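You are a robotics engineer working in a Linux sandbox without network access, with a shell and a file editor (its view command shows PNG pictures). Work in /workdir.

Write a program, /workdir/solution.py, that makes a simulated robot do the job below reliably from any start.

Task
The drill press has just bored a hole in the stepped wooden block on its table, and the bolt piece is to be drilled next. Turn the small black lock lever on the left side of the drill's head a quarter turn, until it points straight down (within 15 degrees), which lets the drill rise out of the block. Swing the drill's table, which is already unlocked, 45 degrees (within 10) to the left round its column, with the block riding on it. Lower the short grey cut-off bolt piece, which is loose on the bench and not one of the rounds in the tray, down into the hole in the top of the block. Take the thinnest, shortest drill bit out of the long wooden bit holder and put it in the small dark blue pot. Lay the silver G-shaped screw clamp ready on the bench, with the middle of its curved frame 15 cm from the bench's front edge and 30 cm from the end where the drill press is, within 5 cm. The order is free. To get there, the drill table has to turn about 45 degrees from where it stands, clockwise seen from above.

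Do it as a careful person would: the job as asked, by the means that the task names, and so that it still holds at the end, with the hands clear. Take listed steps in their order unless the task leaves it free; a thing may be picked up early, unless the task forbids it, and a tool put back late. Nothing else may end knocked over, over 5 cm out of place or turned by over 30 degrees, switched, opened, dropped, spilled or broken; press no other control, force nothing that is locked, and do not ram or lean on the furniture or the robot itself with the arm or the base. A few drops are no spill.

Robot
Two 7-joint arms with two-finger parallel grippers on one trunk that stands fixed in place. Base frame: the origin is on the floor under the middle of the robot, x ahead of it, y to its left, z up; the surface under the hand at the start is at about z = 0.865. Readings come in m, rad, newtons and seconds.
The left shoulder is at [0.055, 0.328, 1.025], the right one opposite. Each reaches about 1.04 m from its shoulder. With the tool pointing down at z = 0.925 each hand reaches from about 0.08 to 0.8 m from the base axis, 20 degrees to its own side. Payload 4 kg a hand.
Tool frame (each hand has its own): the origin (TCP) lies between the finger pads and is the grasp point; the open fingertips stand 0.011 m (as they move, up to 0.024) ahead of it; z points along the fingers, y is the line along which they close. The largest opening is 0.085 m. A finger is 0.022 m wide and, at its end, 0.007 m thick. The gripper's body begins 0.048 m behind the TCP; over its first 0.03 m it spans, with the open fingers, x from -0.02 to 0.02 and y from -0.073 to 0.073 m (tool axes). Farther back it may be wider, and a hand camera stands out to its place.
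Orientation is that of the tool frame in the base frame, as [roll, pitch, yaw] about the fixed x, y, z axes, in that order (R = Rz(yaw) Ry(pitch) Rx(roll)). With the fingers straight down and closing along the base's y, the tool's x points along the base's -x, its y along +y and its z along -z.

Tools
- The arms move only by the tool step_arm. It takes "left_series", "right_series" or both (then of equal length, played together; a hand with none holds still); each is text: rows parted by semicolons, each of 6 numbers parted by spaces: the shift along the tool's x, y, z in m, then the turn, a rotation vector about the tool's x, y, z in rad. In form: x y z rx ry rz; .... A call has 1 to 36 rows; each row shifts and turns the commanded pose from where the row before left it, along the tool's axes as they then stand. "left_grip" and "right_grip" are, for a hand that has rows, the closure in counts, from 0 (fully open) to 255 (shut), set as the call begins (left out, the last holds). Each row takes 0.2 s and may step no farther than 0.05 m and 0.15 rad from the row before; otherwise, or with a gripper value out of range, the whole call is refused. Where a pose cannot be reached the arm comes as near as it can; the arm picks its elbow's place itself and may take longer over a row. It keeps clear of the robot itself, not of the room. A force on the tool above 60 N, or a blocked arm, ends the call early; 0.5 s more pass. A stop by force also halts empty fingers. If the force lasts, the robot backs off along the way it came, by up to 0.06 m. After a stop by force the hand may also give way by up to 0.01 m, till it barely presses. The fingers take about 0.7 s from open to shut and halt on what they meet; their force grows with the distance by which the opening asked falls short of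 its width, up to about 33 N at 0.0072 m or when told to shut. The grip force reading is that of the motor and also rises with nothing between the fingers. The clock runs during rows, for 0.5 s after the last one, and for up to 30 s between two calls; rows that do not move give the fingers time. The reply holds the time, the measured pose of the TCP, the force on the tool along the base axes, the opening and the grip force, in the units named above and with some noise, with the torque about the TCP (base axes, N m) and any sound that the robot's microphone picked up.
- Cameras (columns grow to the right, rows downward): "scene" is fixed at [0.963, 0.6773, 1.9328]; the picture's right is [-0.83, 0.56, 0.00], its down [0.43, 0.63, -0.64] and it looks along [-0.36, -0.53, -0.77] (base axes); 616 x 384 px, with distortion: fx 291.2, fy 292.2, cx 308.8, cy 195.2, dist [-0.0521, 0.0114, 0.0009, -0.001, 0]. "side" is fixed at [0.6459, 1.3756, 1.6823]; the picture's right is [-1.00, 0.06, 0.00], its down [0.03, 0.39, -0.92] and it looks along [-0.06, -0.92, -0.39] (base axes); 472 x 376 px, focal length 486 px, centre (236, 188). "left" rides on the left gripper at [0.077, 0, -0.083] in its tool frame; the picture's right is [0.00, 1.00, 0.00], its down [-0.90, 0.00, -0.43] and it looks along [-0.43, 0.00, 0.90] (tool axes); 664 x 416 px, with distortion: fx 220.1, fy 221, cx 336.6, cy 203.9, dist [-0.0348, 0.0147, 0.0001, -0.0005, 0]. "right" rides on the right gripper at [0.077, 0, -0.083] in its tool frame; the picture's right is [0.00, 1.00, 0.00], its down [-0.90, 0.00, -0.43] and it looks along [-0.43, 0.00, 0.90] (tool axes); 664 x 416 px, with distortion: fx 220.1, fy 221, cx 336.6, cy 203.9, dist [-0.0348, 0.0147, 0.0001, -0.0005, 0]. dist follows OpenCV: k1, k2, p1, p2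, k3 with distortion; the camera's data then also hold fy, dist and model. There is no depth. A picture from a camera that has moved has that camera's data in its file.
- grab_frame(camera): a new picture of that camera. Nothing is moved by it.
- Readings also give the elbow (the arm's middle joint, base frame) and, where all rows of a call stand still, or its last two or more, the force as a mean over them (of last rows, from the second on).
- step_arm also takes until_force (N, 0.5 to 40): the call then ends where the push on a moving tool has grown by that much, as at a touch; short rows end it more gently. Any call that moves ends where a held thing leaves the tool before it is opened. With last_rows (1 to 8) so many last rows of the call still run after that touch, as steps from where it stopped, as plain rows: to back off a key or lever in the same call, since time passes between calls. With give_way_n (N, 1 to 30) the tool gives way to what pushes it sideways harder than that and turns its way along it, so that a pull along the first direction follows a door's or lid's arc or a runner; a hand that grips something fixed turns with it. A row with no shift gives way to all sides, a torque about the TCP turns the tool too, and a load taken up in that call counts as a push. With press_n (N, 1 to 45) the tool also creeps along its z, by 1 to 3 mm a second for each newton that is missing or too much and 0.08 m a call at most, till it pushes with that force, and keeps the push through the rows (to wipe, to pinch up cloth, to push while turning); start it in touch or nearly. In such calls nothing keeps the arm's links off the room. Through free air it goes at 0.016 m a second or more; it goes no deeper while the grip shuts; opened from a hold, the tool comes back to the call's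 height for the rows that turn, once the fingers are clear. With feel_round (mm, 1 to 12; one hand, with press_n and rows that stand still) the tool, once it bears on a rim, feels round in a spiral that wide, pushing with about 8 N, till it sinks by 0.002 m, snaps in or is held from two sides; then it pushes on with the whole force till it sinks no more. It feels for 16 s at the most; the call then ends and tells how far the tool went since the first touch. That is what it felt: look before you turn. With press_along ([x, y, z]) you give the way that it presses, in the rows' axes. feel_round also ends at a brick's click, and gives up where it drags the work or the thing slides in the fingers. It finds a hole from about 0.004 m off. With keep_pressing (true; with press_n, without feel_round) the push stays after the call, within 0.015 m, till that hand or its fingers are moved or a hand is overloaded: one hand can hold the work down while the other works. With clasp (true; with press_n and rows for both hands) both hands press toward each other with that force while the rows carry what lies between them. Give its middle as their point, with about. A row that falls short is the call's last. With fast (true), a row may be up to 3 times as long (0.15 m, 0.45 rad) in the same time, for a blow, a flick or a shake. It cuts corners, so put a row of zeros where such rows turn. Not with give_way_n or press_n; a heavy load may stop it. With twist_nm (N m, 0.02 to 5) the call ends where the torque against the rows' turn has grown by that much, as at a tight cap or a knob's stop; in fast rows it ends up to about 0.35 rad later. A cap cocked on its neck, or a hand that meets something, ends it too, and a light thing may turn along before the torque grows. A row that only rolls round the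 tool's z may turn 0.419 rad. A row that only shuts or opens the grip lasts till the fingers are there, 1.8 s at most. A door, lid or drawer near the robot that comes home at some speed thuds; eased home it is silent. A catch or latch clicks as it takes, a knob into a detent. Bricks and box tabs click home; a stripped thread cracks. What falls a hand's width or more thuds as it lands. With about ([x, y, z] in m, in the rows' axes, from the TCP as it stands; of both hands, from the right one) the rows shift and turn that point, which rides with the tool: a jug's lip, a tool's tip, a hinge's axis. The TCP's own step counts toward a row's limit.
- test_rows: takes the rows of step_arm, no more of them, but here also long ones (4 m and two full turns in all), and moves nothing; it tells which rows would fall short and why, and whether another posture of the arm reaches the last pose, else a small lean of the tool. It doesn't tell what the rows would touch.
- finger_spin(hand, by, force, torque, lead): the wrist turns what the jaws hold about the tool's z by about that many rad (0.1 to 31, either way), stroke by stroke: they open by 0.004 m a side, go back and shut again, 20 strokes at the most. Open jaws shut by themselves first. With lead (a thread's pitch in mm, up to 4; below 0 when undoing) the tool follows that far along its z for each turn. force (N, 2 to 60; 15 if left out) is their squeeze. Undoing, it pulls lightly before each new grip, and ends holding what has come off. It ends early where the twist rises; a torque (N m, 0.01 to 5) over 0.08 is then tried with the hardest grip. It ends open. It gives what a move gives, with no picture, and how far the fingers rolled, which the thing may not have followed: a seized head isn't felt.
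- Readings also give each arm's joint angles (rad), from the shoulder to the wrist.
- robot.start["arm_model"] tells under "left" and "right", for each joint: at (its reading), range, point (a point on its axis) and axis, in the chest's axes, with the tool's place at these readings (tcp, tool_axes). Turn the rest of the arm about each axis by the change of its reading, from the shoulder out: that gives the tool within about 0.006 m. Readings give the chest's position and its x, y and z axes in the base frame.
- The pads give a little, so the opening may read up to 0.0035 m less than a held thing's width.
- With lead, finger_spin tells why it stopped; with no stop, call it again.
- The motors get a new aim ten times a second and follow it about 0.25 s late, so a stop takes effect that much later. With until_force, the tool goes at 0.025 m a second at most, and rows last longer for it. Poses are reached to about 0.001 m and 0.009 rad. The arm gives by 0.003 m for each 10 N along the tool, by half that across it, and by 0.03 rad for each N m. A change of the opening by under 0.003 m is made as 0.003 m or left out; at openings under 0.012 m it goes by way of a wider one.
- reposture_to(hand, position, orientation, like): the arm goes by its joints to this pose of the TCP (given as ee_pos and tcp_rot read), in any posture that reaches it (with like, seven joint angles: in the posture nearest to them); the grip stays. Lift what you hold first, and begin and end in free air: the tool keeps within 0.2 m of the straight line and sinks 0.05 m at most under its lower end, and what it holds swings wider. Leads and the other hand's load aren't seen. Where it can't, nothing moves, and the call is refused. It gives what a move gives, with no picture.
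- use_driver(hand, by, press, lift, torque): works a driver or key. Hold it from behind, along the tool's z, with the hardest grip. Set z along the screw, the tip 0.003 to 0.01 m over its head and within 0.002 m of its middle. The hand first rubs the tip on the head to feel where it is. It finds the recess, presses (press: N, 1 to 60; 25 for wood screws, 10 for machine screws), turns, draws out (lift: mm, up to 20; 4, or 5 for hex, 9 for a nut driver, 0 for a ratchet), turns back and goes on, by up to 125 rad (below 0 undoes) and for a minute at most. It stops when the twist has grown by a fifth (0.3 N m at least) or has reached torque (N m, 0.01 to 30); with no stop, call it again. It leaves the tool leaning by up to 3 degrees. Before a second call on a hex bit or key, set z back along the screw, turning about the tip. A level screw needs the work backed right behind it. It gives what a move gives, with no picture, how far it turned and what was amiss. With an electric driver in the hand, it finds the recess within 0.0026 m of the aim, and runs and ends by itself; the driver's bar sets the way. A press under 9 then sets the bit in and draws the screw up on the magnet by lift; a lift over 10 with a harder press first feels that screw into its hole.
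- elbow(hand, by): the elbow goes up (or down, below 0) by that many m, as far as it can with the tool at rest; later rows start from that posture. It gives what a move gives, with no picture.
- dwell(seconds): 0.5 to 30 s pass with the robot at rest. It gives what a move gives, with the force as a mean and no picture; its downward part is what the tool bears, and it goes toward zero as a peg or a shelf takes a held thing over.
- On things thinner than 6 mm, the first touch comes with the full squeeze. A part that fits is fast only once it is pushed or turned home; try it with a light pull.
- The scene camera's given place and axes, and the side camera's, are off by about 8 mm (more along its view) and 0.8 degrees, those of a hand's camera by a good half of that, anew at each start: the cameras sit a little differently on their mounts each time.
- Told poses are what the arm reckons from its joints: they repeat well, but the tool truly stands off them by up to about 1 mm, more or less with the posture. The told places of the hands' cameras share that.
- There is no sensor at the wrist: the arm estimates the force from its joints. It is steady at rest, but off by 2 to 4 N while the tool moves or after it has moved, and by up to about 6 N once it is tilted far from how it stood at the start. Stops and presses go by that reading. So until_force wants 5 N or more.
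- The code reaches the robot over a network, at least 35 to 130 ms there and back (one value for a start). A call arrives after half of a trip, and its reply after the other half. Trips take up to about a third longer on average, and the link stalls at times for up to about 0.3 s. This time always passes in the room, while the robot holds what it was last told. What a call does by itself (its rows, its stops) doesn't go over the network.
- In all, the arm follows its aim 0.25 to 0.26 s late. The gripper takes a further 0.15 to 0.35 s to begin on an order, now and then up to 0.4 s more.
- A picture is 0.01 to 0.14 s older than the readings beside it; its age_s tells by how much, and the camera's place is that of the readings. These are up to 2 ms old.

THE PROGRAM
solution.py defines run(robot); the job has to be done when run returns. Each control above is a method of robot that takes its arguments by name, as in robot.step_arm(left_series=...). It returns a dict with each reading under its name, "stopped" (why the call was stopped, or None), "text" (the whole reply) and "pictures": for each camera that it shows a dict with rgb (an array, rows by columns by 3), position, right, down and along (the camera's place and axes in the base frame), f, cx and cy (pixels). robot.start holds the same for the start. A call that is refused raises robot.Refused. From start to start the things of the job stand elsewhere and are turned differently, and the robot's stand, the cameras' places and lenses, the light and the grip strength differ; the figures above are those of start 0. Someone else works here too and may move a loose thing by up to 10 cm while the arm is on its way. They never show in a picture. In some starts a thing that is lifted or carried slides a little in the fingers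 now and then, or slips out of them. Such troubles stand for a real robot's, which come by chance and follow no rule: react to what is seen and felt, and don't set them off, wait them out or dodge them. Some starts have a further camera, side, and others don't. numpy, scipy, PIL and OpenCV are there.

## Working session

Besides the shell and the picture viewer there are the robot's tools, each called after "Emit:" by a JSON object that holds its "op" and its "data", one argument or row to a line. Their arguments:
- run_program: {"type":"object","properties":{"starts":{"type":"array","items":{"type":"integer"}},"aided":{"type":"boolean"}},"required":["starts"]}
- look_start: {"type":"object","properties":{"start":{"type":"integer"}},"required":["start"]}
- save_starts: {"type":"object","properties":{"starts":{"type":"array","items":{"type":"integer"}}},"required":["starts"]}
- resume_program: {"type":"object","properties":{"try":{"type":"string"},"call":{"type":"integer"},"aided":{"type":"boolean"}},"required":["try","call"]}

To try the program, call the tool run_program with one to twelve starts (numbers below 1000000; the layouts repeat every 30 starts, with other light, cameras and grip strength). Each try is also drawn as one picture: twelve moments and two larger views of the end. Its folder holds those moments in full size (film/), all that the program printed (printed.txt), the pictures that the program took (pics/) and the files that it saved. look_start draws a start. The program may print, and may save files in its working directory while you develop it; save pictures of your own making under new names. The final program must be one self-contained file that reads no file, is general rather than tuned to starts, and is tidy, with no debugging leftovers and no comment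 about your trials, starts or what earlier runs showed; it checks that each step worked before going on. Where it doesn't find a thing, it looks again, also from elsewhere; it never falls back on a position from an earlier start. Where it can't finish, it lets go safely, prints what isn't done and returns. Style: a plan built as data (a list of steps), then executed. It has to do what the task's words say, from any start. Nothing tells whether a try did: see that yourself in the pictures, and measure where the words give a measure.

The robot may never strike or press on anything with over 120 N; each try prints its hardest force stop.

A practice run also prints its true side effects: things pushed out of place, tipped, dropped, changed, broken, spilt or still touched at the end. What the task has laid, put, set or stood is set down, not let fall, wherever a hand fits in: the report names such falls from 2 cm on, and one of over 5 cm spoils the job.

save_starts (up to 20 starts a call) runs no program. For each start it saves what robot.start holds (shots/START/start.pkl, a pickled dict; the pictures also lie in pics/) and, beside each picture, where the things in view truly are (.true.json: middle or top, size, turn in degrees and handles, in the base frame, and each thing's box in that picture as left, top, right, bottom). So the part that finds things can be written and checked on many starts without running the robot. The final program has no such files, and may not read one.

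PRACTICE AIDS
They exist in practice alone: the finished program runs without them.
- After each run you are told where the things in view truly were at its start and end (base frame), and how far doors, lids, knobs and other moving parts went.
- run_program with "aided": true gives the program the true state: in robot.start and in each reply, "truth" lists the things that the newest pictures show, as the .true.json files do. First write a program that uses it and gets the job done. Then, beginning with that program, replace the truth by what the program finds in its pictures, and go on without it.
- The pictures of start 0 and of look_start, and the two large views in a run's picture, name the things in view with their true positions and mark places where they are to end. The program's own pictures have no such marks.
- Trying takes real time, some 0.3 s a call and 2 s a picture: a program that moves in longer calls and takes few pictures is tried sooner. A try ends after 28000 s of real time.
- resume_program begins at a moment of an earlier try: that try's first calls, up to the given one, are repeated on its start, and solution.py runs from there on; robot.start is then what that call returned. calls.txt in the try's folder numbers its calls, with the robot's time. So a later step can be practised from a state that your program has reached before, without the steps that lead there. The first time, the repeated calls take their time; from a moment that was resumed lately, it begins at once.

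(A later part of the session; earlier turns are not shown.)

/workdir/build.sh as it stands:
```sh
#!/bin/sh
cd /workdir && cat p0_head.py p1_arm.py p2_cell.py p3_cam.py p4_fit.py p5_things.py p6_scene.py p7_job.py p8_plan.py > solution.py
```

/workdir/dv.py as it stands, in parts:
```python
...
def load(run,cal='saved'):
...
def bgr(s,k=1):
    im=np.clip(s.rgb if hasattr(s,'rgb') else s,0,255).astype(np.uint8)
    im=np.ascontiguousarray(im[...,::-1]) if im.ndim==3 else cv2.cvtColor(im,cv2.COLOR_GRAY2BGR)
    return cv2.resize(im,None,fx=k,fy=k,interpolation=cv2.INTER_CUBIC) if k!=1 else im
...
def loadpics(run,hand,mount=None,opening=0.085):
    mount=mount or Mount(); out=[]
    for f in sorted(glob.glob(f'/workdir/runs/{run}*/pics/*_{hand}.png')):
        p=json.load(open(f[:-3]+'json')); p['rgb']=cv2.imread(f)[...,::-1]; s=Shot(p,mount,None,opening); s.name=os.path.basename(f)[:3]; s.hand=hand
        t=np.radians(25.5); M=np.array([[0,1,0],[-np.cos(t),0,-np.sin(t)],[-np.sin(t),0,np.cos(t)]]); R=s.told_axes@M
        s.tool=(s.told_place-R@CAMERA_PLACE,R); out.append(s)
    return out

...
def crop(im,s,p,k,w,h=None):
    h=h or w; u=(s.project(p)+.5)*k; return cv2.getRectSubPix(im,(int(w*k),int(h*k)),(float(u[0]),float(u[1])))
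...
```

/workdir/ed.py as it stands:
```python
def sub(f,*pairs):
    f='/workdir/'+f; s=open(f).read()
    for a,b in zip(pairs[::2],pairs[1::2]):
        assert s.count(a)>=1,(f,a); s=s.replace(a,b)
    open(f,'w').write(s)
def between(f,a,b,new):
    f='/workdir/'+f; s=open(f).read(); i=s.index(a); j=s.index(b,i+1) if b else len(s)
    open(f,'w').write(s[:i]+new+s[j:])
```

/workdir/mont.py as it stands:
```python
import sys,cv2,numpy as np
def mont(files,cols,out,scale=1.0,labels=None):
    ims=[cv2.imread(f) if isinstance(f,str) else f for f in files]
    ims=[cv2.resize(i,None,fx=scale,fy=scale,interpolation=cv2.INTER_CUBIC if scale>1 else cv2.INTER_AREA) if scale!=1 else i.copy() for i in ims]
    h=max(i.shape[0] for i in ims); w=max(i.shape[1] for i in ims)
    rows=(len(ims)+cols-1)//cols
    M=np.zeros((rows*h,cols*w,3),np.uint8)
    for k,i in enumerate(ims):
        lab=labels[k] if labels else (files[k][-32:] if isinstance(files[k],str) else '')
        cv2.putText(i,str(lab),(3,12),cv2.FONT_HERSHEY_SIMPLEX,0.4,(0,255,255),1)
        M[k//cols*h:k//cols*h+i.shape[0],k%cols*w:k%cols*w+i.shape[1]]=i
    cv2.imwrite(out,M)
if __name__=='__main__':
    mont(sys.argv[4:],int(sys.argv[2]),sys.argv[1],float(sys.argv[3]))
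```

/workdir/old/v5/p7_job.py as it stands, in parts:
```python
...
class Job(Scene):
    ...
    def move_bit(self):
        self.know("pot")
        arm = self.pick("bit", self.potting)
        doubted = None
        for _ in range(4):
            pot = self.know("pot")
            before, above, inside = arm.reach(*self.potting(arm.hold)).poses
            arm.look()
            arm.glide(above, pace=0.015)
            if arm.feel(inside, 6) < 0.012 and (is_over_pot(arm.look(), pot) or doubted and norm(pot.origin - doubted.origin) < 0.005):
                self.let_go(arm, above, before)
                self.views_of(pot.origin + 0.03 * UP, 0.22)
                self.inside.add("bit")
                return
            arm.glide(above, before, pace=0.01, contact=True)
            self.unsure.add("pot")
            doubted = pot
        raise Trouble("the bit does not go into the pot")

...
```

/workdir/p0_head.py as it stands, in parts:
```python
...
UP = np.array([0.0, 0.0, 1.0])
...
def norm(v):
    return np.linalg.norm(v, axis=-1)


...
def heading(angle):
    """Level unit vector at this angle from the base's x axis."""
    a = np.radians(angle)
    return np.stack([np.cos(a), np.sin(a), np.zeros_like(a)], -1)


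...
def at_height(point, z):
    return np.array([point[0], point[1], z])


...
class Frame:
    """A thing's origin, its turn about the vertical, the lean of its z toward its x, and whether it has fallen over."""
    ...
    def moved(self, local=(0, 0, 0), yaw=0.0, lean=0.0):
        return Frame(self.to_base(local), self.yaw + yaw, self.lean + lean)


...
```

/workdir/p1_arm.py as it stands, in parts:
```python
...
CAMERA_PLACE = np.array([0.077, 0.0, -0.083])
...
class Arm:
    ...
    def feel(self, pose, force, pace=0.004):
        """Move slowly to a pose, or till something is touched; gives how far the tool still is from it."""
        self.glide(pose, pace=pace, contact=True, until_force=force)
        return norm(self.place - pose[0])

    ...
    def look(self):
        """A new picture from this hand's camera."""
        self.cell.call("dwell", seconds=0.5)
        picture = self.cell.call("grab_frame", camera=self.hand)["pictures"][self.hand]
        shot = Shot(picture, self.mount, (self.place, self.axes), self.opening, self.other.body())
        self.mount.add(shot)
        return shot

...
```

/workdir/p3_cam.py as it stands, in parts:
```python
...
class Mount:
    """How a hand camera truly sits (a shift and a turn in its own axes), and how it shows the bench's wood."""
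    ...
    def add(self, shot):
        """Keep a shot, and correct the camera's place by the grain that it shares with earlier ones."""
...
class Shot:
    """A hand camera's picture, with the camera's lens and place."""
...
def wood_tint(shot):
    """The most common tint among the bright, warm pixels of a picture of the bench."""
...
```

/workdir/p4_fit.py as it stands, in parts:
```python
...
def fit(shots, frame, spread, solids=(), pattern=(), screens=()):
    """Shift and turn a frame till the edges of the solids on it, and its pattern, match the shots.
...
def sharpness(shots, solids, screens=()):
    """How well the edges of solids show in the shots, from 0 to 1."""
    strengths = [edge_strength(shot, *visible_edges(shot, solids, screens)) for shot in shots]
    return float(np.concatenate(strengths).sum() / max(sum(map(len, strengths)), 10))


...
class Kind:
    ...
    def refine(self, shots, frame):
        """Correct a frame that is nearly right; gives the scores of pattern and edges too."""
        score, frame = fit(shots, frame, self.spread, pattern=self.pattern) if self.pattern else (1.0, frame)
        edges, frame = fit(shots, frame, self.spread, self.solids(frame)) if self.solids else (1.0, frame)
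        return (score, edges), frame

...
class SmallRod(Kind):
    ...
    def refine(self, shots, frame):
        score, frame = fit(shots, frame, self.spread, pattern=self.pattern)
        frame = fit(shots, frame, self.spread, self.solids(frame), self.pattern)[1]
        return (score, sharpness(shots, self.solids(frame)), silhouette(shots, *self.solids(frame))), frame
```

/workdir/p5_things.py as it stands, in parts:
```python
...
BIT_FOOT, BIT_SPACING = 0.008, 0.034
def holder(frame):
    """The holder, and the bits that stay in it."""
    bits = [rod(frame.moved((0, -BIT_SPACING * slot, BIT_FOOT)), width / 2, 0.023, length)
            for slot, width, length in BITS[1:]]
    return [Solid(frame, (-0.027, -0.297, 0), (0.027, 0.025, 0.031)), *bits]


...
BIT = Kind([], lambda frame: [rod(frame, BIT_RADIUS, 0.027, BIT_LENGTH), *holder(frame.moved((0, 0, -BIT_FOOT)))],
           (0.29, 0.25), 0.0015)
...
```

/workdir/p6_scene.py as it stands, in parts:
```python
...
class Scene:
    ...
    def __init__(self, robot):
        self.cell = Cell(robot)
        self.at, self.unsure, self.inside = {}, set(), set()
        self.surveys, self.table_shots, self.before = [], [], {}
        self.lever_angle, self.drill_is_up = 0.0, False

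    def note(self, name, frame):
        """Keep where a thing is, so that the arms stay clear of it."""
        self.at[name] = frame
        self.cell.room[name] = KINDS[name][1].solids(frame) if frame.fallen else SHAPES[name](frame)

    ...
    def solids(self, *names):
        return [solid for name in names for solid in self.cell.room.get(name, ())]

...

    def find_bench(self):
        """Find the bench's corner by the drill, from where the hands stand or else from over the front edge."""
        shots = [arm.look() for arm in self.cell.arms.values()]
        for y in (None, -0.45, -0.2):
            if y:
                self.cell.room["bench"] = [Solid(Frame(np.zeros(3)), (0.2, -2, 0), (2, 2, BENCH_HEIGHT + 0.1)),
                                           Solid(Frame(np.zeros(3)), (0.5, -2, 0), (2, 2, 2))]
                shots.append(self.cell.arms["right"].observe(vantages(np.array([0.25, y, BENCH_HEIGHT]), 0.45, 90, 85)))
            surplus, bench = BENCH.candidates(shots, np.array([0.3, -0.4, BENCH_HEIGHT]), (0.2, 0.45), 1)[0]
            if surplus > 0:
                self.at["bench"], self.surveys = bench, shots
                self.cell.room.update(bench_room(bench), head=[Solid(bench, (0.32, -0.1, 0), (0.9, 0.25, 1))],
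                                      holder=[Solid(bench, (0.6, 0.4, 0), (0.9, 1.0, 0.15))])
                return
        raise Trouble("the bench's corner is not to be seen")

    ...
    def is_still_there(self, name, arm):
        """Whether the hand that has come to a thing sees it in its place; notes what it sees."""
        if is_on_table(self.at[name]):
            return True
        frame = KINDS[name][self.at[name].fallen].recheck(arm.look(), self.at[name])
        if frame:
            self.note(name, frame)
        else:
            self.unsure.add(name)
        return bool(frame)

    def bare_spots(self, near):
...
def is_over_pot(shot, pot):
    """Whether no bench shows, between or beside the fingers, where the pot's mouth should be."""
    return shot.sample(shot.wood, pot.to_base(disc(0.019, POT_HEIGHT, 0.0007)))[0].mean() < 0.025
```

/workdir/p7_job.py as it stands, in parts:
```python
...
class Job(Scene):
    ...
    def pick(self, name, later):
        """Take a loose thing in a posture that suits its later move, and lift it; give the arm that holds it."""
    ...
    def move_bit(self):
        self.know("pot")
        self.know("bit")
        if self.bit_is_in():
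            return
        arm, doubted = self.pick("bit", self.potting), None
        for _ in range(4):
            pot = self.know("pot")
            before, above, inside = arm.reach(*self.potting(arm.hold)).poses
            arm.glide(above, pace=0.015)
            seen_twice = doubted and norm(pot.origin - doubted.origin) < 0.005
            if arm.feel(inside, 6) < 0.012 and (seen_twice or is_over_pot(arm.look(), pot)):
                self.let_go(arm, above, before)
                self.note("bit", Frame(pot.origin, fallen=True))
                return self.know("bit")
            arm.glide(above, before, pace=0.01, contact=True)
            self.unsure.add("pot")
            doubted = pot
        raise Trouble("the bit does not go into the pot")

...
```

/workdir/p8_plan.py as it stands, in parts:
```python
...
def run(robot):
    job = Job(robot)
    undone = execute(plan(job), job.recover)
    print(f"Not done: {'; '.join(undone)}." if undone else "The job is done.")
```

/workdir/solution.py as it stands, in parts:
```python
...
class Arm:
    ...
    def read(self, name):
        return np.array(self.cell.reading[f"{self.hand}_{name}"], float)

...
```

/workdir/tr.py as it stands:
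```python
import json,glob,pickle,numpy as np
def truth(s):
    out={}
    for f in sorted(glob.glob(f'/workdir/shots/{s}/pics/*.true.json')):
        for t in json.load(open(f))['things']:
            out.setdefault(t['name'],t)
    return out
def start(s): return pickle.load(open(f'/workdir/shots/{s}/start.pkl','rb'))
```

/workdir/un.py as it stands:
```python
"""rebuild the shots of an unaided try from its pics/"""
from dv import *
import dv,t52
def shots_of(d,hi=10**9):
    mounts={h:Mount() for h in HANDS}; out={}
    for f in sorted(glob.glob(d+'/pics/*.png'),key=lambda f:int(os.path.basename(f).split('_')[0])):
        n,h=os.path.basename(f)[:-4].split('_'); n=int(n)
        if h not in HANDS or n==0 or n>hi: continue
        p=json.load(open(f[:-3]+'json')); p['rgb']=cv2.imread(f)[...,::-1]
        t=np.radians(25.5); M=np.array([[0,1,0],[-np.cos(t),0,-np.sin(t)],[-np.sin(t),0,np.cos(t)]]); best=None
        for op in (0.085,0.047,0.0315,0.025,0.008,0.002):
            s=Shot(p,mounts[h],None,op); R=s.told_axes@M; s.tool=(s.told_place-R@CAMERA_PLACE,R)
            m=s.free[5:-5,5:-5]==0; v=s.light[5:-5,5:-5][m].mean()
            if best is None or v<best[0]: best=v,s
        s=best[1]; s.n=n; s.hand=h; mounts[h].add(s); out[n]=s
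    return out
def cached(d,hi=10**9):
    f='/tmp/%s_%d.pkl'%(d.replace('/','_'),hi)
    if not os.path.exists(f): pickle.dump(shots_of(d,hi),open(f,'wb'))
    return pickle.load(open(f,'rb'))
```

View /workdir/v.png

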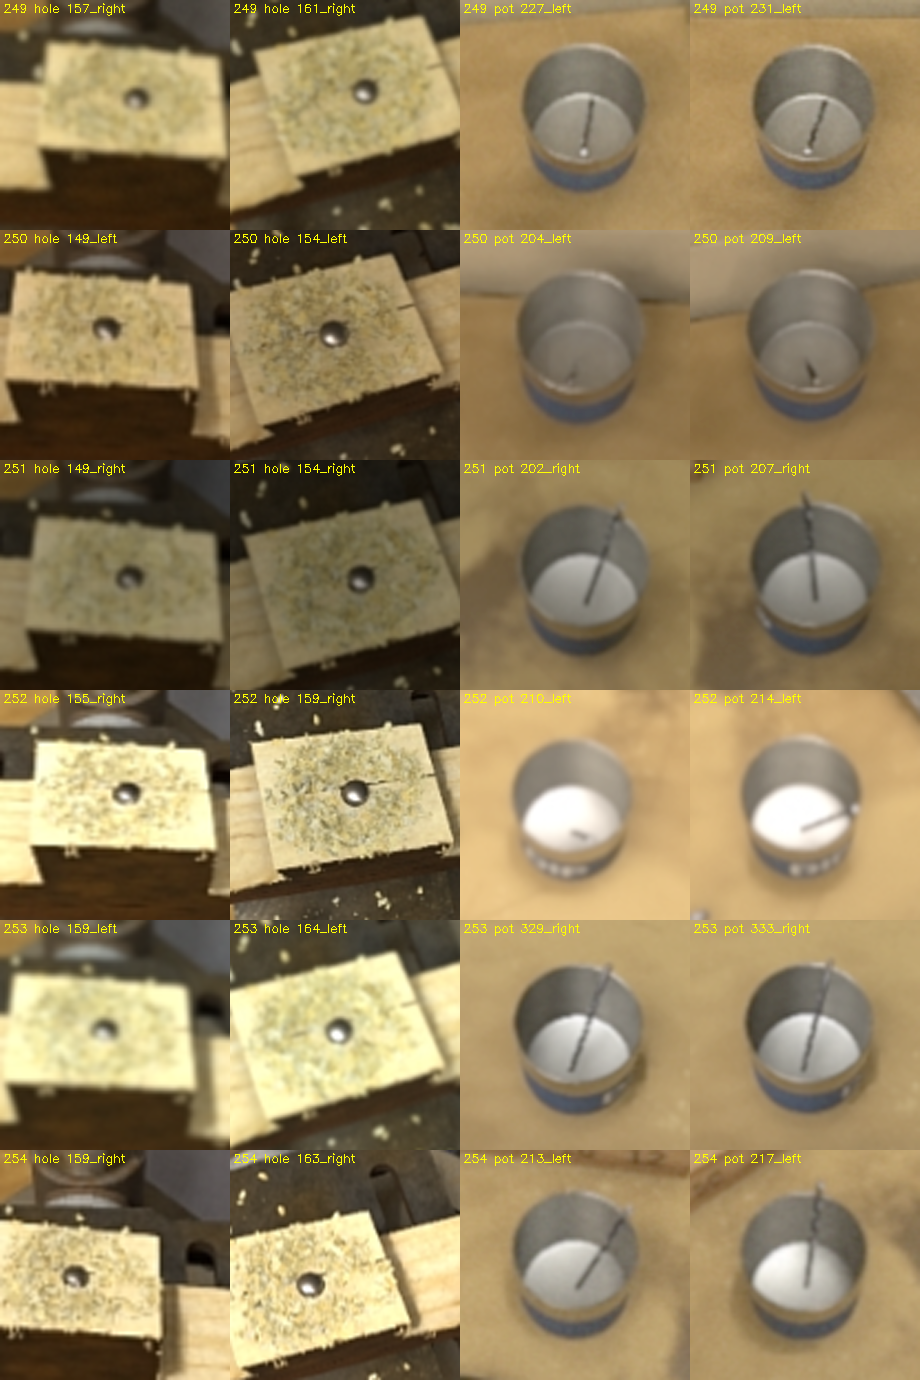

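```bash
cd /workdir && python3 - <<'EOF'
from dv import *
sh={s.name:s for s in loadpics('082_start249','left')}
p=np.array([0.91,0.486,0.91]); ims=[];labs=[]
for n in('186','191','197','201','206','210','219'):
    s=sh[n]; ims.append(crop(bgr(s,2),s,p,2,230,170)); labs.append(n)
mont(ims,3,'v.png',1,labs)
EOF
cat p4_fit.py | sed -n '/class Kind/,$p'
```

```text
class Kind:
    """How to know a thing: its pattern, its solids in a frame, their least scores, and the steps of a search."""
    pattern: list
    solids: object
    least: tuple
    spacing: float
    yaws: tuple = (0.0,)
    fallen: bool = False

    spread = property(lambda self: (self.spacing, self.spacing, 0, max(np.diff(self.yaws), default=0) / 2))

    def refine(self, shots, frame):
        """Correct a frame that is nearly right; gives the scores of pattern and edges too."""
        score, frame = fit(shots, frame, self.spread, pattern=self.pattern) if self.pattern else (1.0, frame)
        edges, frame = fit(shots, frame, self.spread, self.solids(frame)) if self.solids else (1.0, frame)
        return (score, edges), frame

    def candidates(self, shots, middle, reach, count=3, yaw=0.0):
        """The likeliest frames within reach of the middle, each with how far it passes the least scores."""
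        found = []
        for _, frame in search(shots, self.pattern, middle, np.broadcast_to(reach, 2), self.spacing,
                               yaw + np.array(self.yaws), count):
            scores, frame = self.refine(shots, replace(frame, fallen=self.fallen))
            surplus = [score - least for score, least in zip(scores, self.least)]
            found.append((min(surplus) + 0.1 * sum(surplus) * bool(self.solids), frame))
        return best_first(found)

    def recheck(self, shot, frame):
        """The corrected frame, if a close shot that may show only a part of the thing still shows it there."""
        (_, edges, *_), frame = self.refine([shot], frame)
        score = likeness(shot, self.pattern, frame) if self.pattern else sharpness([shot], self.solids(frame)[:1])
        return frame if score > self.least[0] - 0.15 and (not self.solids or edges > self.least[1] - 0.1) else None


class SmallRod(Kind):
    """A kind whose silhouette is scored too, and whose pattern keeps the fit off its shadow's edges."""

    def refine(self, shots, frame):
        score, frame = fit(shots, frame, self.spread, pattern=self.pattern)
        frame = fit(shots, frame, self.spread, self.solids(frame), self.pattern)[1]
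        return (score, sharpness(shots, self.solids(frame)), silhouette(shots, *self.solids(frame))), frame
```

View /workdir/v.png

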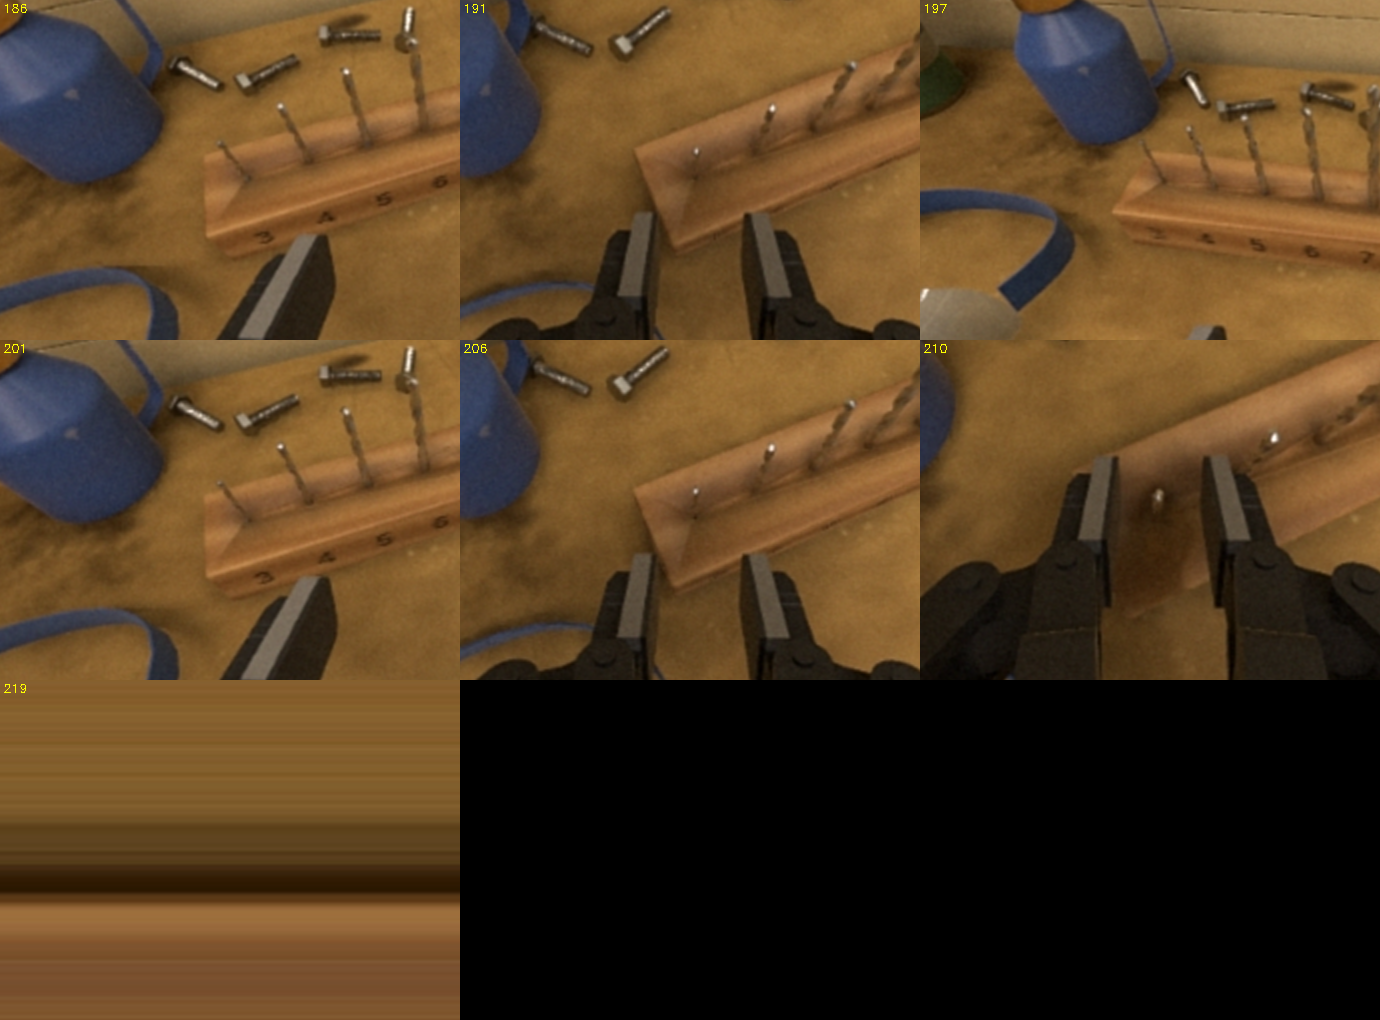

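```bash
cd /workdir && sed -n '1,155p' p5_things.py | grep -n -i "bit\b\|BIT\|holder" | head -40; sed -n '1,/^@dataclass/p' p4_fit.py | sed -n '/def visible_edges/,$p' | head -120; cat rep.py | head -60
```

```text
76:# The holder's frame stands under its thinnest bit. Its row of bits runs along -y: slot, width and length.
77:BITS = ((0, 0.003, 0.061), (1, 0.004, 0.075), (2, 0.005, 0.086), (3, 0.006, 0.093), (4, 0.007, 0.109),
79:BIT_FOOT, BIT_SPACING = 0.008, 0.034
82:def holder(frame):
83:    """The holder, and the bits that stay in it."""
84:    bits = [rod(frame.moved((0, -BIT_SPACING * slot, BIT_FOOT)), width / 2, 0.023, length)
85:            for slot, width, length in BITS[1:]]
86:    return [Solid(frame, (-0.027, -0.297, 0), (0.027, 0.025, 0.031)), *bits]
89:HOLDER = Kind([("red", 3, rectangle((-0.025, -0.29), (0.025, 0.02), 0.015, 0.005)),
94:              lambda frame: holder(frame)[:1], (0.4, 0.2), 0.006, range(-90, 90, 5))
95:BIT_RADIUS, BIT_LENGTH = BITS[0][1] / 2, BITS[0][2]
96:BIT = Kind([], lambda frame: [rod(frame, BIT_RADIUS, 0.027, BIT_LENGTH), *holder(frame.moved((0, 0, -BIT_FOOT)))],
141:    "holder": [HOLDER], "clamp": [CLAMP], "pot": [POT],
143:    "bit": [BIT, fallen_rod(BIT_RADIUS, BIT_LENGTH, (0.75, 0.35, 0.65), 0.0012, 4)]}
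148:          "bit": lambda frame: [rod(frame, BIT_RADIUS, 0, BIT_LENGTH)],
149:          "block": block, "holder": holder, "clamp": clamp, "pot": POT.solids, "bolt": BOLT.solids}
def visible_edges(shot, solids, screens=()):
    """Points on the solids' edges that nothing hides from this shot, and the normals of those edges in it."""
    points, directions = (np.vstack(part) for part in zip(*(solid.outline(shot.place) for solid in solids)))
    sight = points[:, None] + unit(shot.place - points)[:, None] * np.geomspace(0.003, 0.3, 24)[:, None]
    hidden = norm(sight - points[:, None]) < norm(shot.place - points)[:, None]
    hidden &= np.min([solid.distance(sight) for solid in (*solids, *screens)], 0) < -0.001
    shown = ~hidden.any(1) & shot.sample(shot.light, points)[1]
    along = shot.project(points[shown] + 1e-4 * directions[shown]) - shot.project(points[shown])
    return points[shown], unit(along[:, ::-1] * [1, -1] + 1e-9)


def edge_strength(shot, points, normals):
    """How clearly an edge with these normals runs through each of the points, from 0 to 1."""
    products = shot.sample(shot.edges, points)[0]
    x, y = normals.T
    slope = np.sqrt(np.maximum((products * np.c_[x * x - y * y, 4 * x * y, y * y - x * x]).sum(-1), 0))
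    return slope / (slope + 0.08)


def climb(score, spread, rounds=10, count=120):
    """The change, of about this spread in each part, that scores best, and its score."""
    random, best, spread = np.random.default_rng(0), np.zeros(len(spread)), np.array(spread, float)
    for done in range(rounds):
        trials = best + spread * random.normal(size=(count * (1 if done else 4), len(spread)))
        trials[0] = best
        values = score(trials)
        elite = trials[np.argsort(-values)[:8]]
        best, spread = elite[0], 0.3 * spread + 0.6 * np.sqrt(((elite - elite[0]) ** 2).mean(0))
    return best, float(values.max())


def fit(shots, frame, spread, solids=(), pattern=(), screens=()):
    """Shift and turn a frame till the edges of the solids on it, and its pattern, match the shots.

    The spread tells how far off x, y, z and yaw may be. Gives the score, 1 at most, and the new frame.
    """
    views = [(shot, *visible_edges(shot, solids, screens)) for shot in shots] if solids else []
    whole = sum(abs(weight) for _, weight, _ in pattern) + bool(solids)

    def score(changes):
        turns = np.swapaxes(turn(np.radians(changes[:, 3:]) * UP), 1, 2)

        def carry(points):
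            return (points - frame.origin) @ turns + frame.origin + changes[:, None, :3]

        total = np.zeros(len(changes))
        for shot, points, normals in views:
            total += edge_strength(shot, carry(points), normals).sum(1) / max(sum(len(view[1]) for view in views), 10)
        for name, weight, points in pattern:
            total += weight * evidence(shots, name, carry(frame.to_base(points))).mean(1)
        return total / whole

    change, value = climb(score, spread)
    return value, replace(frame, origin=frame.origin + change[:3], yaw=frame.yaw + change[3])


def sharpness(shots, solids, screens=()):
    """How well the edges of solids show in the shots, from 0 to 1."""
    strengths = [edge_strength(shot, *visible_edges(shot, solids, screens)) for shot in shots]
    return float(np.concatenate(strengths).sum() / max(sum(map(len, strengths)), 10))


def silhouette(shots, solid):
    """How well a rod stands out in the shots while nothing close round it does, 1 at most."""
    radius, half = solid.rounding, (solid.high[2] - solid.low[2]) / 2
    middle, axis = solid.middle, solid.frame.axes[:, 2]
    total, weights = 0.0, 1e-6
    for shot in shots:
        sight, distance = unit(middle - shot.place), norm(middle - shot.place)
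        side = unit(np.cross(axis, sight) + 1e-9)
        plane = np.array([np.cross(sight, side), side, sight])
        reach = half * abs(axis @ plane[0]) + radius * abs(axis @ sight)
        x, y = np.array([reach, radius]) + 0.001 + 2.5 * distance / shot.focal[0]
        body = corners(np.linspace(-0.8, 0.8, 9) * reach, (-0.4 * radius, 0.4 * radius), (0,))
        inside, body_seen = shot.sample(shot.odd, middle + body @ plane)
        around, seen = shot.sample(shot.odd, middle + border(x, y, 0, 0.001) @ plane)
        weight = body_seen.all() * seen.mean() / distance ** 2
        total, weights = total + weight * (inside.mean() - 2 * (seen * around ** 2).mean()), weights + weight
    return total / weights


def presence(shots, solid):
    """How much anything stands out in the shots along the axis of a rod, or close beside it, from 0 to 1."""
    shots = sorted(shots, key=lambda shot: norm(shot.place - solid.middle))[:20]
    lines = corners((0,), (-0.002, 0, 0.002), np.linspace(solid.low[2], solid.high[2], 12))
    return float(evidence(shots, "odd", solid.frame.to_base(lines)).reshape(3, -1).mean(1).max() + 1) / 2


def likeness(shot, pattern, frame):
    """How well those parts of a pattern match that are in view, from -1 to 1."""
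    total, in_view = 0.0, 0.0
    for name, weight, points in pattern:
        values, seen = shot.sample(getattr(shot, name), frame.to_base(points))
        total, in_view = total + weight * ((2 * values - 1) * seen).mean(), in_view + abs(weight) * seen.mean()
    return total / max(in_view, 0.25 * sum(abs(weight) for _, weight, _ in pattern))


def best_first(scored):
    return sorted(scored, key=lambda pair: -pair[0])


@dataclass
import sys,glob,re
for d in sorted(glob.glob(f'/workdir/runs/{sys.argv[1]}*'),key=lambda d:int(d.split('start')[1])):
    try: L=open(d+'/log.txt').read().split('\n')
    except FileNotFoundError: continue
    print('==',d.split('/')[-1],L[-2].split(']')[0]+']')
    for l in L:
        if re.search('TROUBLE|CRASH|FAILED|REFUSED|left the tool|heard|shows_b.* False|is_over_pot False',l) or re.search('MOVED (pot|clamp|bolt)',l) and len(sys.argv)>2:
            print('   ',re.sub(r' cpu.*|; the commanded pose.*?(?=\{|$)','',l)[:170])
```

```bash
cd /workdir && sed -n 96,98p p5_things.py; cat > t65.py <<'EOF'
from dv import *
import tr
from multiprocessing import Pool
def one(d):
    n=int(d.split('start')[1]); T=tr.truth(n%30); w=np.array(T['workbench']['top']); slot=np.array([w[0]+0.26,w[1]-0.104,0.865+BIT_FOOT]); out=[]
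    for f in sorted(glob.glob(d+'/pics/*_left.json')+glob.glob(d+'/pics/*_right.json')):
        p=json.load(open(f)); A=np.array([p['right'],p['down'],p['along']]).T
        t=np.radians(25.5); R=A@np.array([[0,1,0],[-np.cos(t),0,-np.sin(t)],[-np.sin(t),0,np.cos(t)]]); tcp=p['position']-R@CAMERA_PLACE
        l=(slot+0.052*UP-tcp)@R-[-0.006,0,0.019]
        if abs(l[0])<0.006 and abs(l[1])<0.006 and (abs(l[2])<0.008 or abs(l[2]-0.07)<0.008) and os.path.exists(f[:-4]+'png'):
            p['rgb']=cv2.imread(f[:-4]+'png')[...,::-1]; m=Mount(); s=Shot(p,m,(tcp,R),0.025); m.wood=wood_tint(s)
            yaw=max(range(-20,21,2),key=lambda y:fit([s],Frame(slot,y),(0.003,0.003,0,1),BIT.solids(Frame(slot,y)))[0]) if 0 else 0
            fr=Frame(slot,yaw); fr=fit([s],fr,(0.003,0.003,0.001,1),BIT.solids(fr))[1]
            (_,e),fr=BIT.refine([s],fr); out.append((n,os.path.basename(f)[:3],'far' if l[2]>0.03 else 'near',round(sharpness([s],BIT.solids(fr)[:1]),2),round(e,2)))
    return out
if __name__=='__main__':
    R=sum(Pool(4).map(one,[d for d in sorted(glob.glob('runs/0[678]*')) if int(d.split('start')[1])>=200]),[])
    for k in('far','near'):
        r=[x for x in R if x[2]==k]; print(k,len(r)); print(' bit',[(x[0],x[3]) for x in sorted(r,key=lambda x:x[3])[:10]],np.median([x[3] for x in r])); print(' edges',[(x[0],x[4]) for x in sorted(r,key=lambda x:x[4])[:10]],np.median([x[4] for x in r]))
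EOF
python3 t65.py
```

```text
BIT = Kind([], lambda frame: [rod(frame, BIT_RADIUS, 0.027, BIT_LENGTH), *holder(frame.moved((0, 0, -BIT_FOOT)))],
           (0.29, 0.25), 0.0015)

far 29
 bit [(252, 0.08), (246, 0.11), (248, 0.15), (232, 0.17), (244, 0.17), (230, 0.18), (249, 0.18), (247, 0.19), (234, 0.2), (234, 0.21)] 0.26
 edges [(252, 0.34), (246, 0.36), (235, 0.37), (248, 0.37), (251, 0.38), (253, 0.38), (241, 0.39), (249, 0.39), (250, 0.39), (232, 0.4)] 0.4
near 28
 bit [(239, 0.26), (233, 0.33), (241, 0.36), (237, 0.37), (235, 0.38), (246, 0.44), (240, 0.47), (244, 0.48), (243, 0.5), (253, 0.51)] 0.555
 edges [(235, 0.35), (252, 0.37), (240, 0.38), (241, 0.38), (244, 0.38), (243, 0.38), (246, 0.38), (253, 0.38), (234, 0.39), (214, 0.39)] 0.395
```

```bash
cd /workdir && cat > t66.py <<'EOF'
from dv import *
import tr
from multiprocessing import Pool
def one(d):
    n=int(d.split('start')[1]); T=tr.truth(n%30); w=np.array(T['workbench']['top']); slot=np.array([w[0]+0.26,w[1]-0.104,0.865+BIT_FOOT]); out=[]; rg=np.random.default_rng(n); pair=[]
    for f in sorted(glob.glob(d+'/pics/*_left.json')+glob.glob(d+'/pics/*_right.json')):
        if not os.path.exists(f[:-4]+'png'): continue
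        p=json.load(open(f)); A=np.array([p['right'],p['down'],p['along']]).T
        t=np.radians(25.5); R=A@np.array([[0,1,0],[-np.cos(t),0,-np.sin(t)],[-np.sin(t),0,np.cos(t)]]); tcp=p['position']-R@CAMERA_PLACE
        l=(slot+0.052*UP-tcp)@R-[-0.006,0,0.019]
        def shot(op):
            p['rgb']=cv2.imread(f[:-4]+'png')[...,::-1]; m=Mount(); s=Shot(p,m,(tcp,R),op); m.wood=wood_tint(s); return s
        if abs(l[0])<0.006 and abs(l[1])<0.006 and (abs(l[2])<0.008 or abs(l[2]-0.07)<0.008):
            s=shot(0.025)
            for k in range(4):
                sh=rg.uniform(0.015,0.1)*heading(rg.uniform(0,360)); (_,e),fr=BIT.refine([s],Frame(slot+sh,0)); out.append((n,'moved',round(e,2),sh.round(3)))
        v=(at_height(slot,0.905)-[0,0.136,0]-p['position'])@A
        if abs(v[0])<0.008 and abs(v[1]/v[2]+0.105)<0.03 and 0.2<v[2]<0.4:
            pair.append(shot(0.085))
            if len(pair)==2:
                vals=[]
                for s in pair:
                    fr=Frame(at_height(slot,0.865),0); fr=fit([s],fr,(0.004,0.004,0.002,1),holder(fr))[1]
                    vals.append(sharpness([s],BIT.solids(fr.moved((0,0,BIT_FOOT)))[:1]))
                out.append((n,'slot',round(np.mean(vals),2),os.path.basename(f)[:3])); pair=[]
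    return out
if __name__=='__main__':
    R=sum(Pool(4).map(one,[d for d in sorted(glob.glob('runs/0[678]*'))]),[])
    r=sorted([x for x in R if x[1]=='moved'],key=lambda x:-x[2]); print(len(r),r[:8],np.median([x[2] for x in r]))
    print([(x[0],x[3],float(x[2])) for x in sorted([x for x in R if x[1]=='slot'],key=lambda x:x[2])])
EOF
python3 t66.py
```

```text
244 [(237, 'moved', 0.41, array([ 0.008, -0.032,  0.   ])), (233, 'moved', 0.37, array([-0.003, -0.027,  0.   ])), (247, 'moved', 0.36, array([ 0.002, -0.059,  0.   ])), (230, 'moved', 0.35, array([-0.003, -0.072,  0.   ])), (240, 'moved', 0.35, array([-0.007, -0.035,  0.   ])), (243, 'moved', 0.35, array([ 0.004, -0.049,  0.   ])), (231, 'moved', 0.34, array([0.004, 0.032, 0.   ])), (243, 'moved', 0.34, array([ 0.004, -0.049,  0.   ]))] 0.18
[(3, '104', 0.03), (243, '323', 0.04), (7, '105', 0.04), (253, '209', 0.04), (253, '254', 0.04), (253, '294', 0.04), (243, '204', 0.06), (243, '222', 0.06), (243, '239', 0.06), (243, '273', 0.06), (243, '290', 0.06), (243, '340', 0.06), (3, '139', 0.06), (243, '256', 0.07), (243, '307', 0.07), (3, '185', 0.07), (241, '177', 0.33), (243, '175', 0.34), (233, '179', 0.36), (214, '222', 0.36), (235, '170', 0.36), (236, '180', 0.36), (242, '186', 0.36), (251, '171', 0.36), (7, '074', 0.37), (246, '179', 0.37), (248, '181', 0.37), (252, '181', 0.37), (234, '124', 0.38), (3, '073', 0.38), (249, '186', 0.38), (253, '182', 0.38), (254, '184', 0.38), (234, '180', 0.39), (237, '180', 0.39), (249, '201', 0.39), (230, '174', 0.4), (231, '419', 0.41), (238, '178', 0.41), (240, '209', 0.41), (243, '179', 0.41), (245, '179', 0.41), (239, '178', 0.42), (247, '179', 0.42), (232, '177', 0.43), (244, '237', 0.43), (250, '177', 0.46)]
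```

```bash
cd /workdir && python3 - <<'EOF'
from dv import *
ims=[];labs=[]
for run in('077_start241','077_start244','081_start245'):
    fs=sorted(glob.glob(f'runs/{run}/pics/*.png'))[-10:-2]
    for f in fs: ims.append(cv2.resize(cv2.imread(f),None,fx=0.5,fy=0.5,interpolation=cv2.INTER_AREA)); labs.append(run[-3:]+' '+os.path.basename(f)[:-4])
mont(ims,4,'v.png',1,labs)
EOF
```

```text
(no output)
```

View /workdir/v.png

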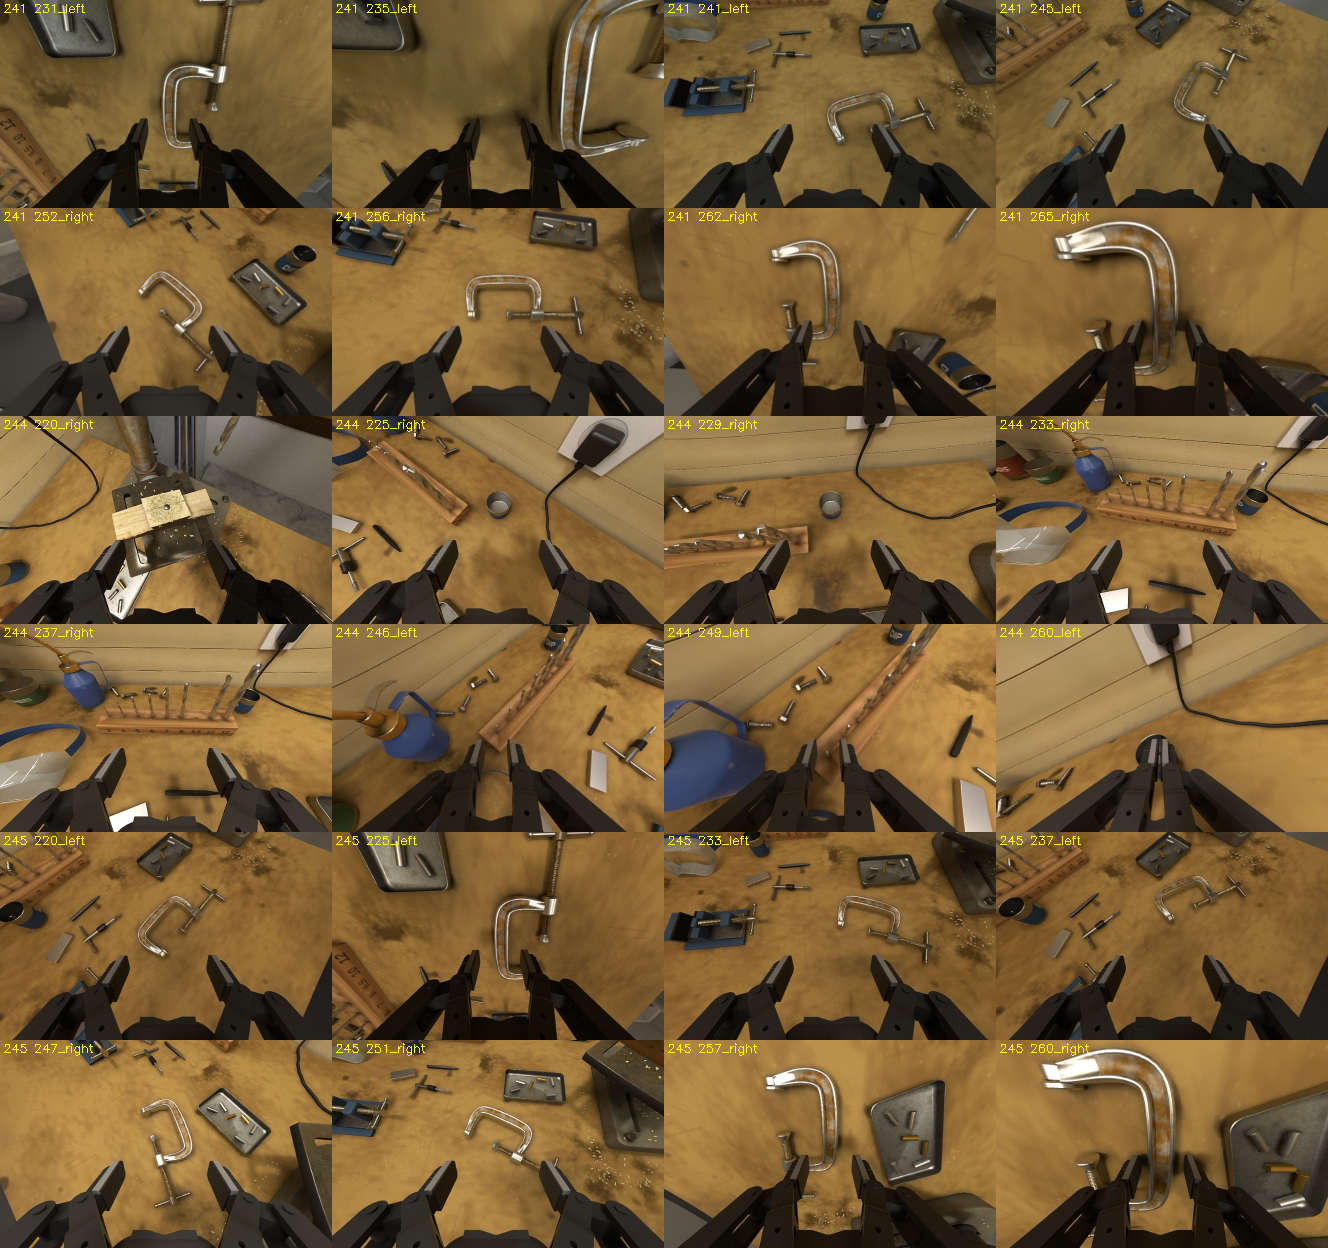

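```bash
cd /workdir && python3 - <<'EOF'
from ed import *
sub('p6_scene.py','''        self.surveys, self.table_shots, self.before = [], [], {}
''','''        self.surveys, self.table_shots, self.questioned, self.before = [], [], [], {}
''','''    def find_bench(self):
''','''    def question(self, name):
        """Have a thing looked for again, since a picture doesn't show it in its place."""
        self.questioned.append(self.at[name].origin)
        self.unsure.add(name)

    def is_confirmed(self, name):
        """Whether a thing has been found again in a place that was in question, which outweighs one poor picture."""
        return any(norm(self.at[name].origin - place) < 0.005 for place in self.questioned)

    def find_bench(self):
''','''        if frame:
            self.note(name, frame)
        else:
            self.unsure.add(name)
        return bool(frame)
''','''        if frame or self.is_confirmed(name):
            self.note(name, frame or self.at[name])
            return True
        self.question(name)
        return False
''')
sub('p7_job.py','''        arm, doubted = self.pick("bit", self.potting), None
''','''        arm = self.pick("bit", self.potting)
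''','''            seen_twice = doubted and norm(pot.origin - doubted.origin) < 0.005
            if arm.feel(inside, 6) < 0.012 and (seen_twice or is_over_pot(arm.look(), pot)):
''','''            if arm.feel(inside, 6) < 0.012 and (self.is_confirmed("pot") or is_over_pot(arm.look(), pot)):
''','''            self.unsure.add("pot")
            doubted = pot
''','''            self.question("pot")
''')
EOF
cat t63.py; cat runs/082_start253/calls.txt | sed -n '165,330p' | awk '{printf "%s:%s:%s ", $1,$2,substr($4,1,4)}' | fold -w 200
```

```text
"""can the bit be potted with each hold, in each layout?"""
import os; os.environ['OMP_NUM_THREADS']=os.environ['OPENBLAS_NUM_THREADS']='1'
import t52,dv,tr,sys
from dv import *
from multiprocessing import Pool
def one(n):
    j=t52.mk(dv,n); j.note_table(45); H=j.at['holder']; out='%2d pot %s'%(n,((j.at['pot'].origin-H.origin)[:2]*1000).round()); t=time.process_time()
    for k in (0,1):
        j.at['bit']=H.moved((-0.1*k,0,0)); out+=' |'
        a=min(j.cell.arms.values(),key=lambda a:norm(a.shoulder-j.at['bit'].origin))
        for h in HOLDS['bit'][k]:
            w,l=j.potting(h); r=a.rank(w,replace(l,alone=True))
            if r:
                pl,ax=r[0][1].poses[-1]; c=pl+ax@(h.foot+0.0305*UP@aim(0,h.pitch))-j.at['pot'].origin
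                out+=' %s%5.1f/%2.0f'%(a.hand[0],r[0][0],c[2]*1000-33)
            else: out+='     -    '
    return out+' %.0fs'%(time.process_time()-t)
if __name__=='__main__':
    with Pool(2) as p:
        for o in p.imap(one,list(map(int,sys.argv[1:])) or range(30)): print(o,flush=True)
165:377.6:step 166:381.4:step 167:382.3:step 168:383.9:step 169:385.0:dwel 170:385.1:grab 171:387.3:step 172:390.3:step 173:392.3:step 174:393.4:dwel 175:393.6:grab 176:397.5:step 177:398.3:step 178:3
99.4:dwel 179:399.6:grab 180:401.6:step 181:402.4:step 182:403.6:dwel 183:403.7:grab 184:408.8:step 185:409.6:step 186:410.8:dwel 187:410.9:grab 188:412.9:step 189:413.8:step 190:414.9:dwel 191:415.0:
grab 192:423.4:step 193:424.3:step 194:426.5:step 195:430.7:step 196:435.5:step 197:437.4:step 198:438.7:dwel 199:438.8:grab 200:444.3:step 201:446.2:step 202:447.4:step 203:449.7:step 204:452.4:step 
205:453.6:step 206:455.0:step 207:458.8:step 208:463.2:step 209:464.7:step 210:469.9:step 211:471.5:step 212:472.7:dwel 213:472.8:grab 214:475.0:step 215:475.9:step 216:477.0:dwel 217:477.1:grab 218:4
82.8:step 219:483.6:step 220:484.7:dwel 221:484.8:grab 222:486.1:step 223:492.7:repo 224:499.1:repo 225:500.4:step 226:501.2:step 227:502.3:dwel 228:502.4:grab 229:511.3:step 230:512.2:step 231:513.4:
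step 232:521.2:step 233:523.4:step 234:524.5:dwel 235:524.7:grab 236:530.1:step 237:531.9:step 238:533.9:step 239:536.9:step 240:540.4:step 241:541.6:step 242:543.1:step 243:546.9:step 244:551.0:step 
245:552.5:step 246:557.5:step 247:559.1:step 248:560.3:dwel 249:560.4:grab 250:562.1:step 251:565.1:step 252:567.5:step 253:568.8:dwel 254:568.9:grab 255:574.7:step 256:576.3:step 257:577.4:dwel 258:5
77.5:grab 259:580.2:step 260:581.0:step 261:582.1:dwel 262:582.3:grab 263:591.9:step 264:592.7:step 265:594.0:step 266:601.5:step 267:603.7:step 268:604.9:dwel 269:605.0:grab 270:610.4:step 271:612.2:
step 272:613.9:step 273:616.9:step 274:625.5:step 275:626.4:step 276:628.0:step 277:629.6:step 278:630.7:dwel 279:630.9:grab 280:633.2:step 281:634.7:step 282:636.8:step 283:637.6:step 284:639.8:step 
285:641.0:dwel 286:641.1:grab 287:643.5:step 288:644.3:step 289:645.5:dwel 290:645.6:grab 291:649.5:step 292:653.5:step 293:654.4:step 294:659.7:step 295:661.3:step 296:662.5:dwel 297:662.6:grab 298:6
67.1:step 299:667.9:step 300:669.0:dwel 301:669.2:grab 302:671.3:step 303:673.8:step 304:674.6:step 305:675.7:dwel 306:675.8:grab 307:680.1:step 308:681.3:dwel 309:681.4:grab 310:682.7:step 311:684.9:
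step 312:687.6:step 313:688.4:step 314:691.1:step 315:693.3:step 316:694.9:step 317:696.3:step 318:702.2:step 319:703.1:step 320:708.1:step 321:708.9:step 322:710.1:dwel 323:710.2:grab 324:712.8:step 
325:721.4:repo 326:722.9:step 327:723.7:step 328:724.8:dwel 329:725.0:grab 330:730.9:step 
```

```bash
cd /workdir && ./build.sh && python3 -c "import ast;ast.parse(open('solution.py').read())" && awk 'length>120{print FILENAME": "FNR}' solution.py; wc -l solution.py; python3 un.py; cp solution.py old/final_083.py; mkdir -p old/parts_083; cp p?_*.py old/parts_083/; diff old/final_081.py solution.py; df -h . | tail -1
```

```text
2100 solution.py
1345c1345
<         self.surveys, self.table_shots, self.before = [], [], {}
---
>         self.surveys, self.table_shots, self.questioned, self.before = [], [], [], {}
1369a1370,1378
>     def question(self, name):
>         """Have a thing looked for again, since a picture doesn't show it in its place."""
>         self.questioned.append(self.at[name].origin)
>         self.unsure.add(name)
> 
>     def is_confirmed(self, name):
>         """Whether a thing has been found again in a place that was in question, which outweighs one poor picture."""
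>         return any(norm(self.at[name].origin - place) < 0.005 for place in self.questioned)
> 
1500,1504c1509,1513
<         if frame:
<             self.note(name, frame)
<         else:
<             self.unsure.add(name)
<         return bool(frame)
---
>         if frame or self.is_confirmed(name):
>             self.note(name, frame or self.at[name])
>             return True
>         self.question(name)
>         return False
2008c2017
<         arm, doubted = self.pick("bit", self.potting), None
---
>         arm = self.pick("bit", self.potting)
2013,2014c2022
<             seen_twice = doubted and norm(pot.origin - doubted.origin) < 0.005
<             if arm.feel(inside, 6) < 0.012 and (seen_twice or is_over_pot(arm.look(), pot)):
---
>             if arm.feel(inside, 6) < 0.012 and (self.is_confirmed("pot") or is_over_pot(arm.look(), pot)):
2019,2020c2027
<             self.unsure.add("pot")
<             doubted = pot
---
>             self.question("pot")
/dev/vda        252G  5.1G   77G   7% /
```

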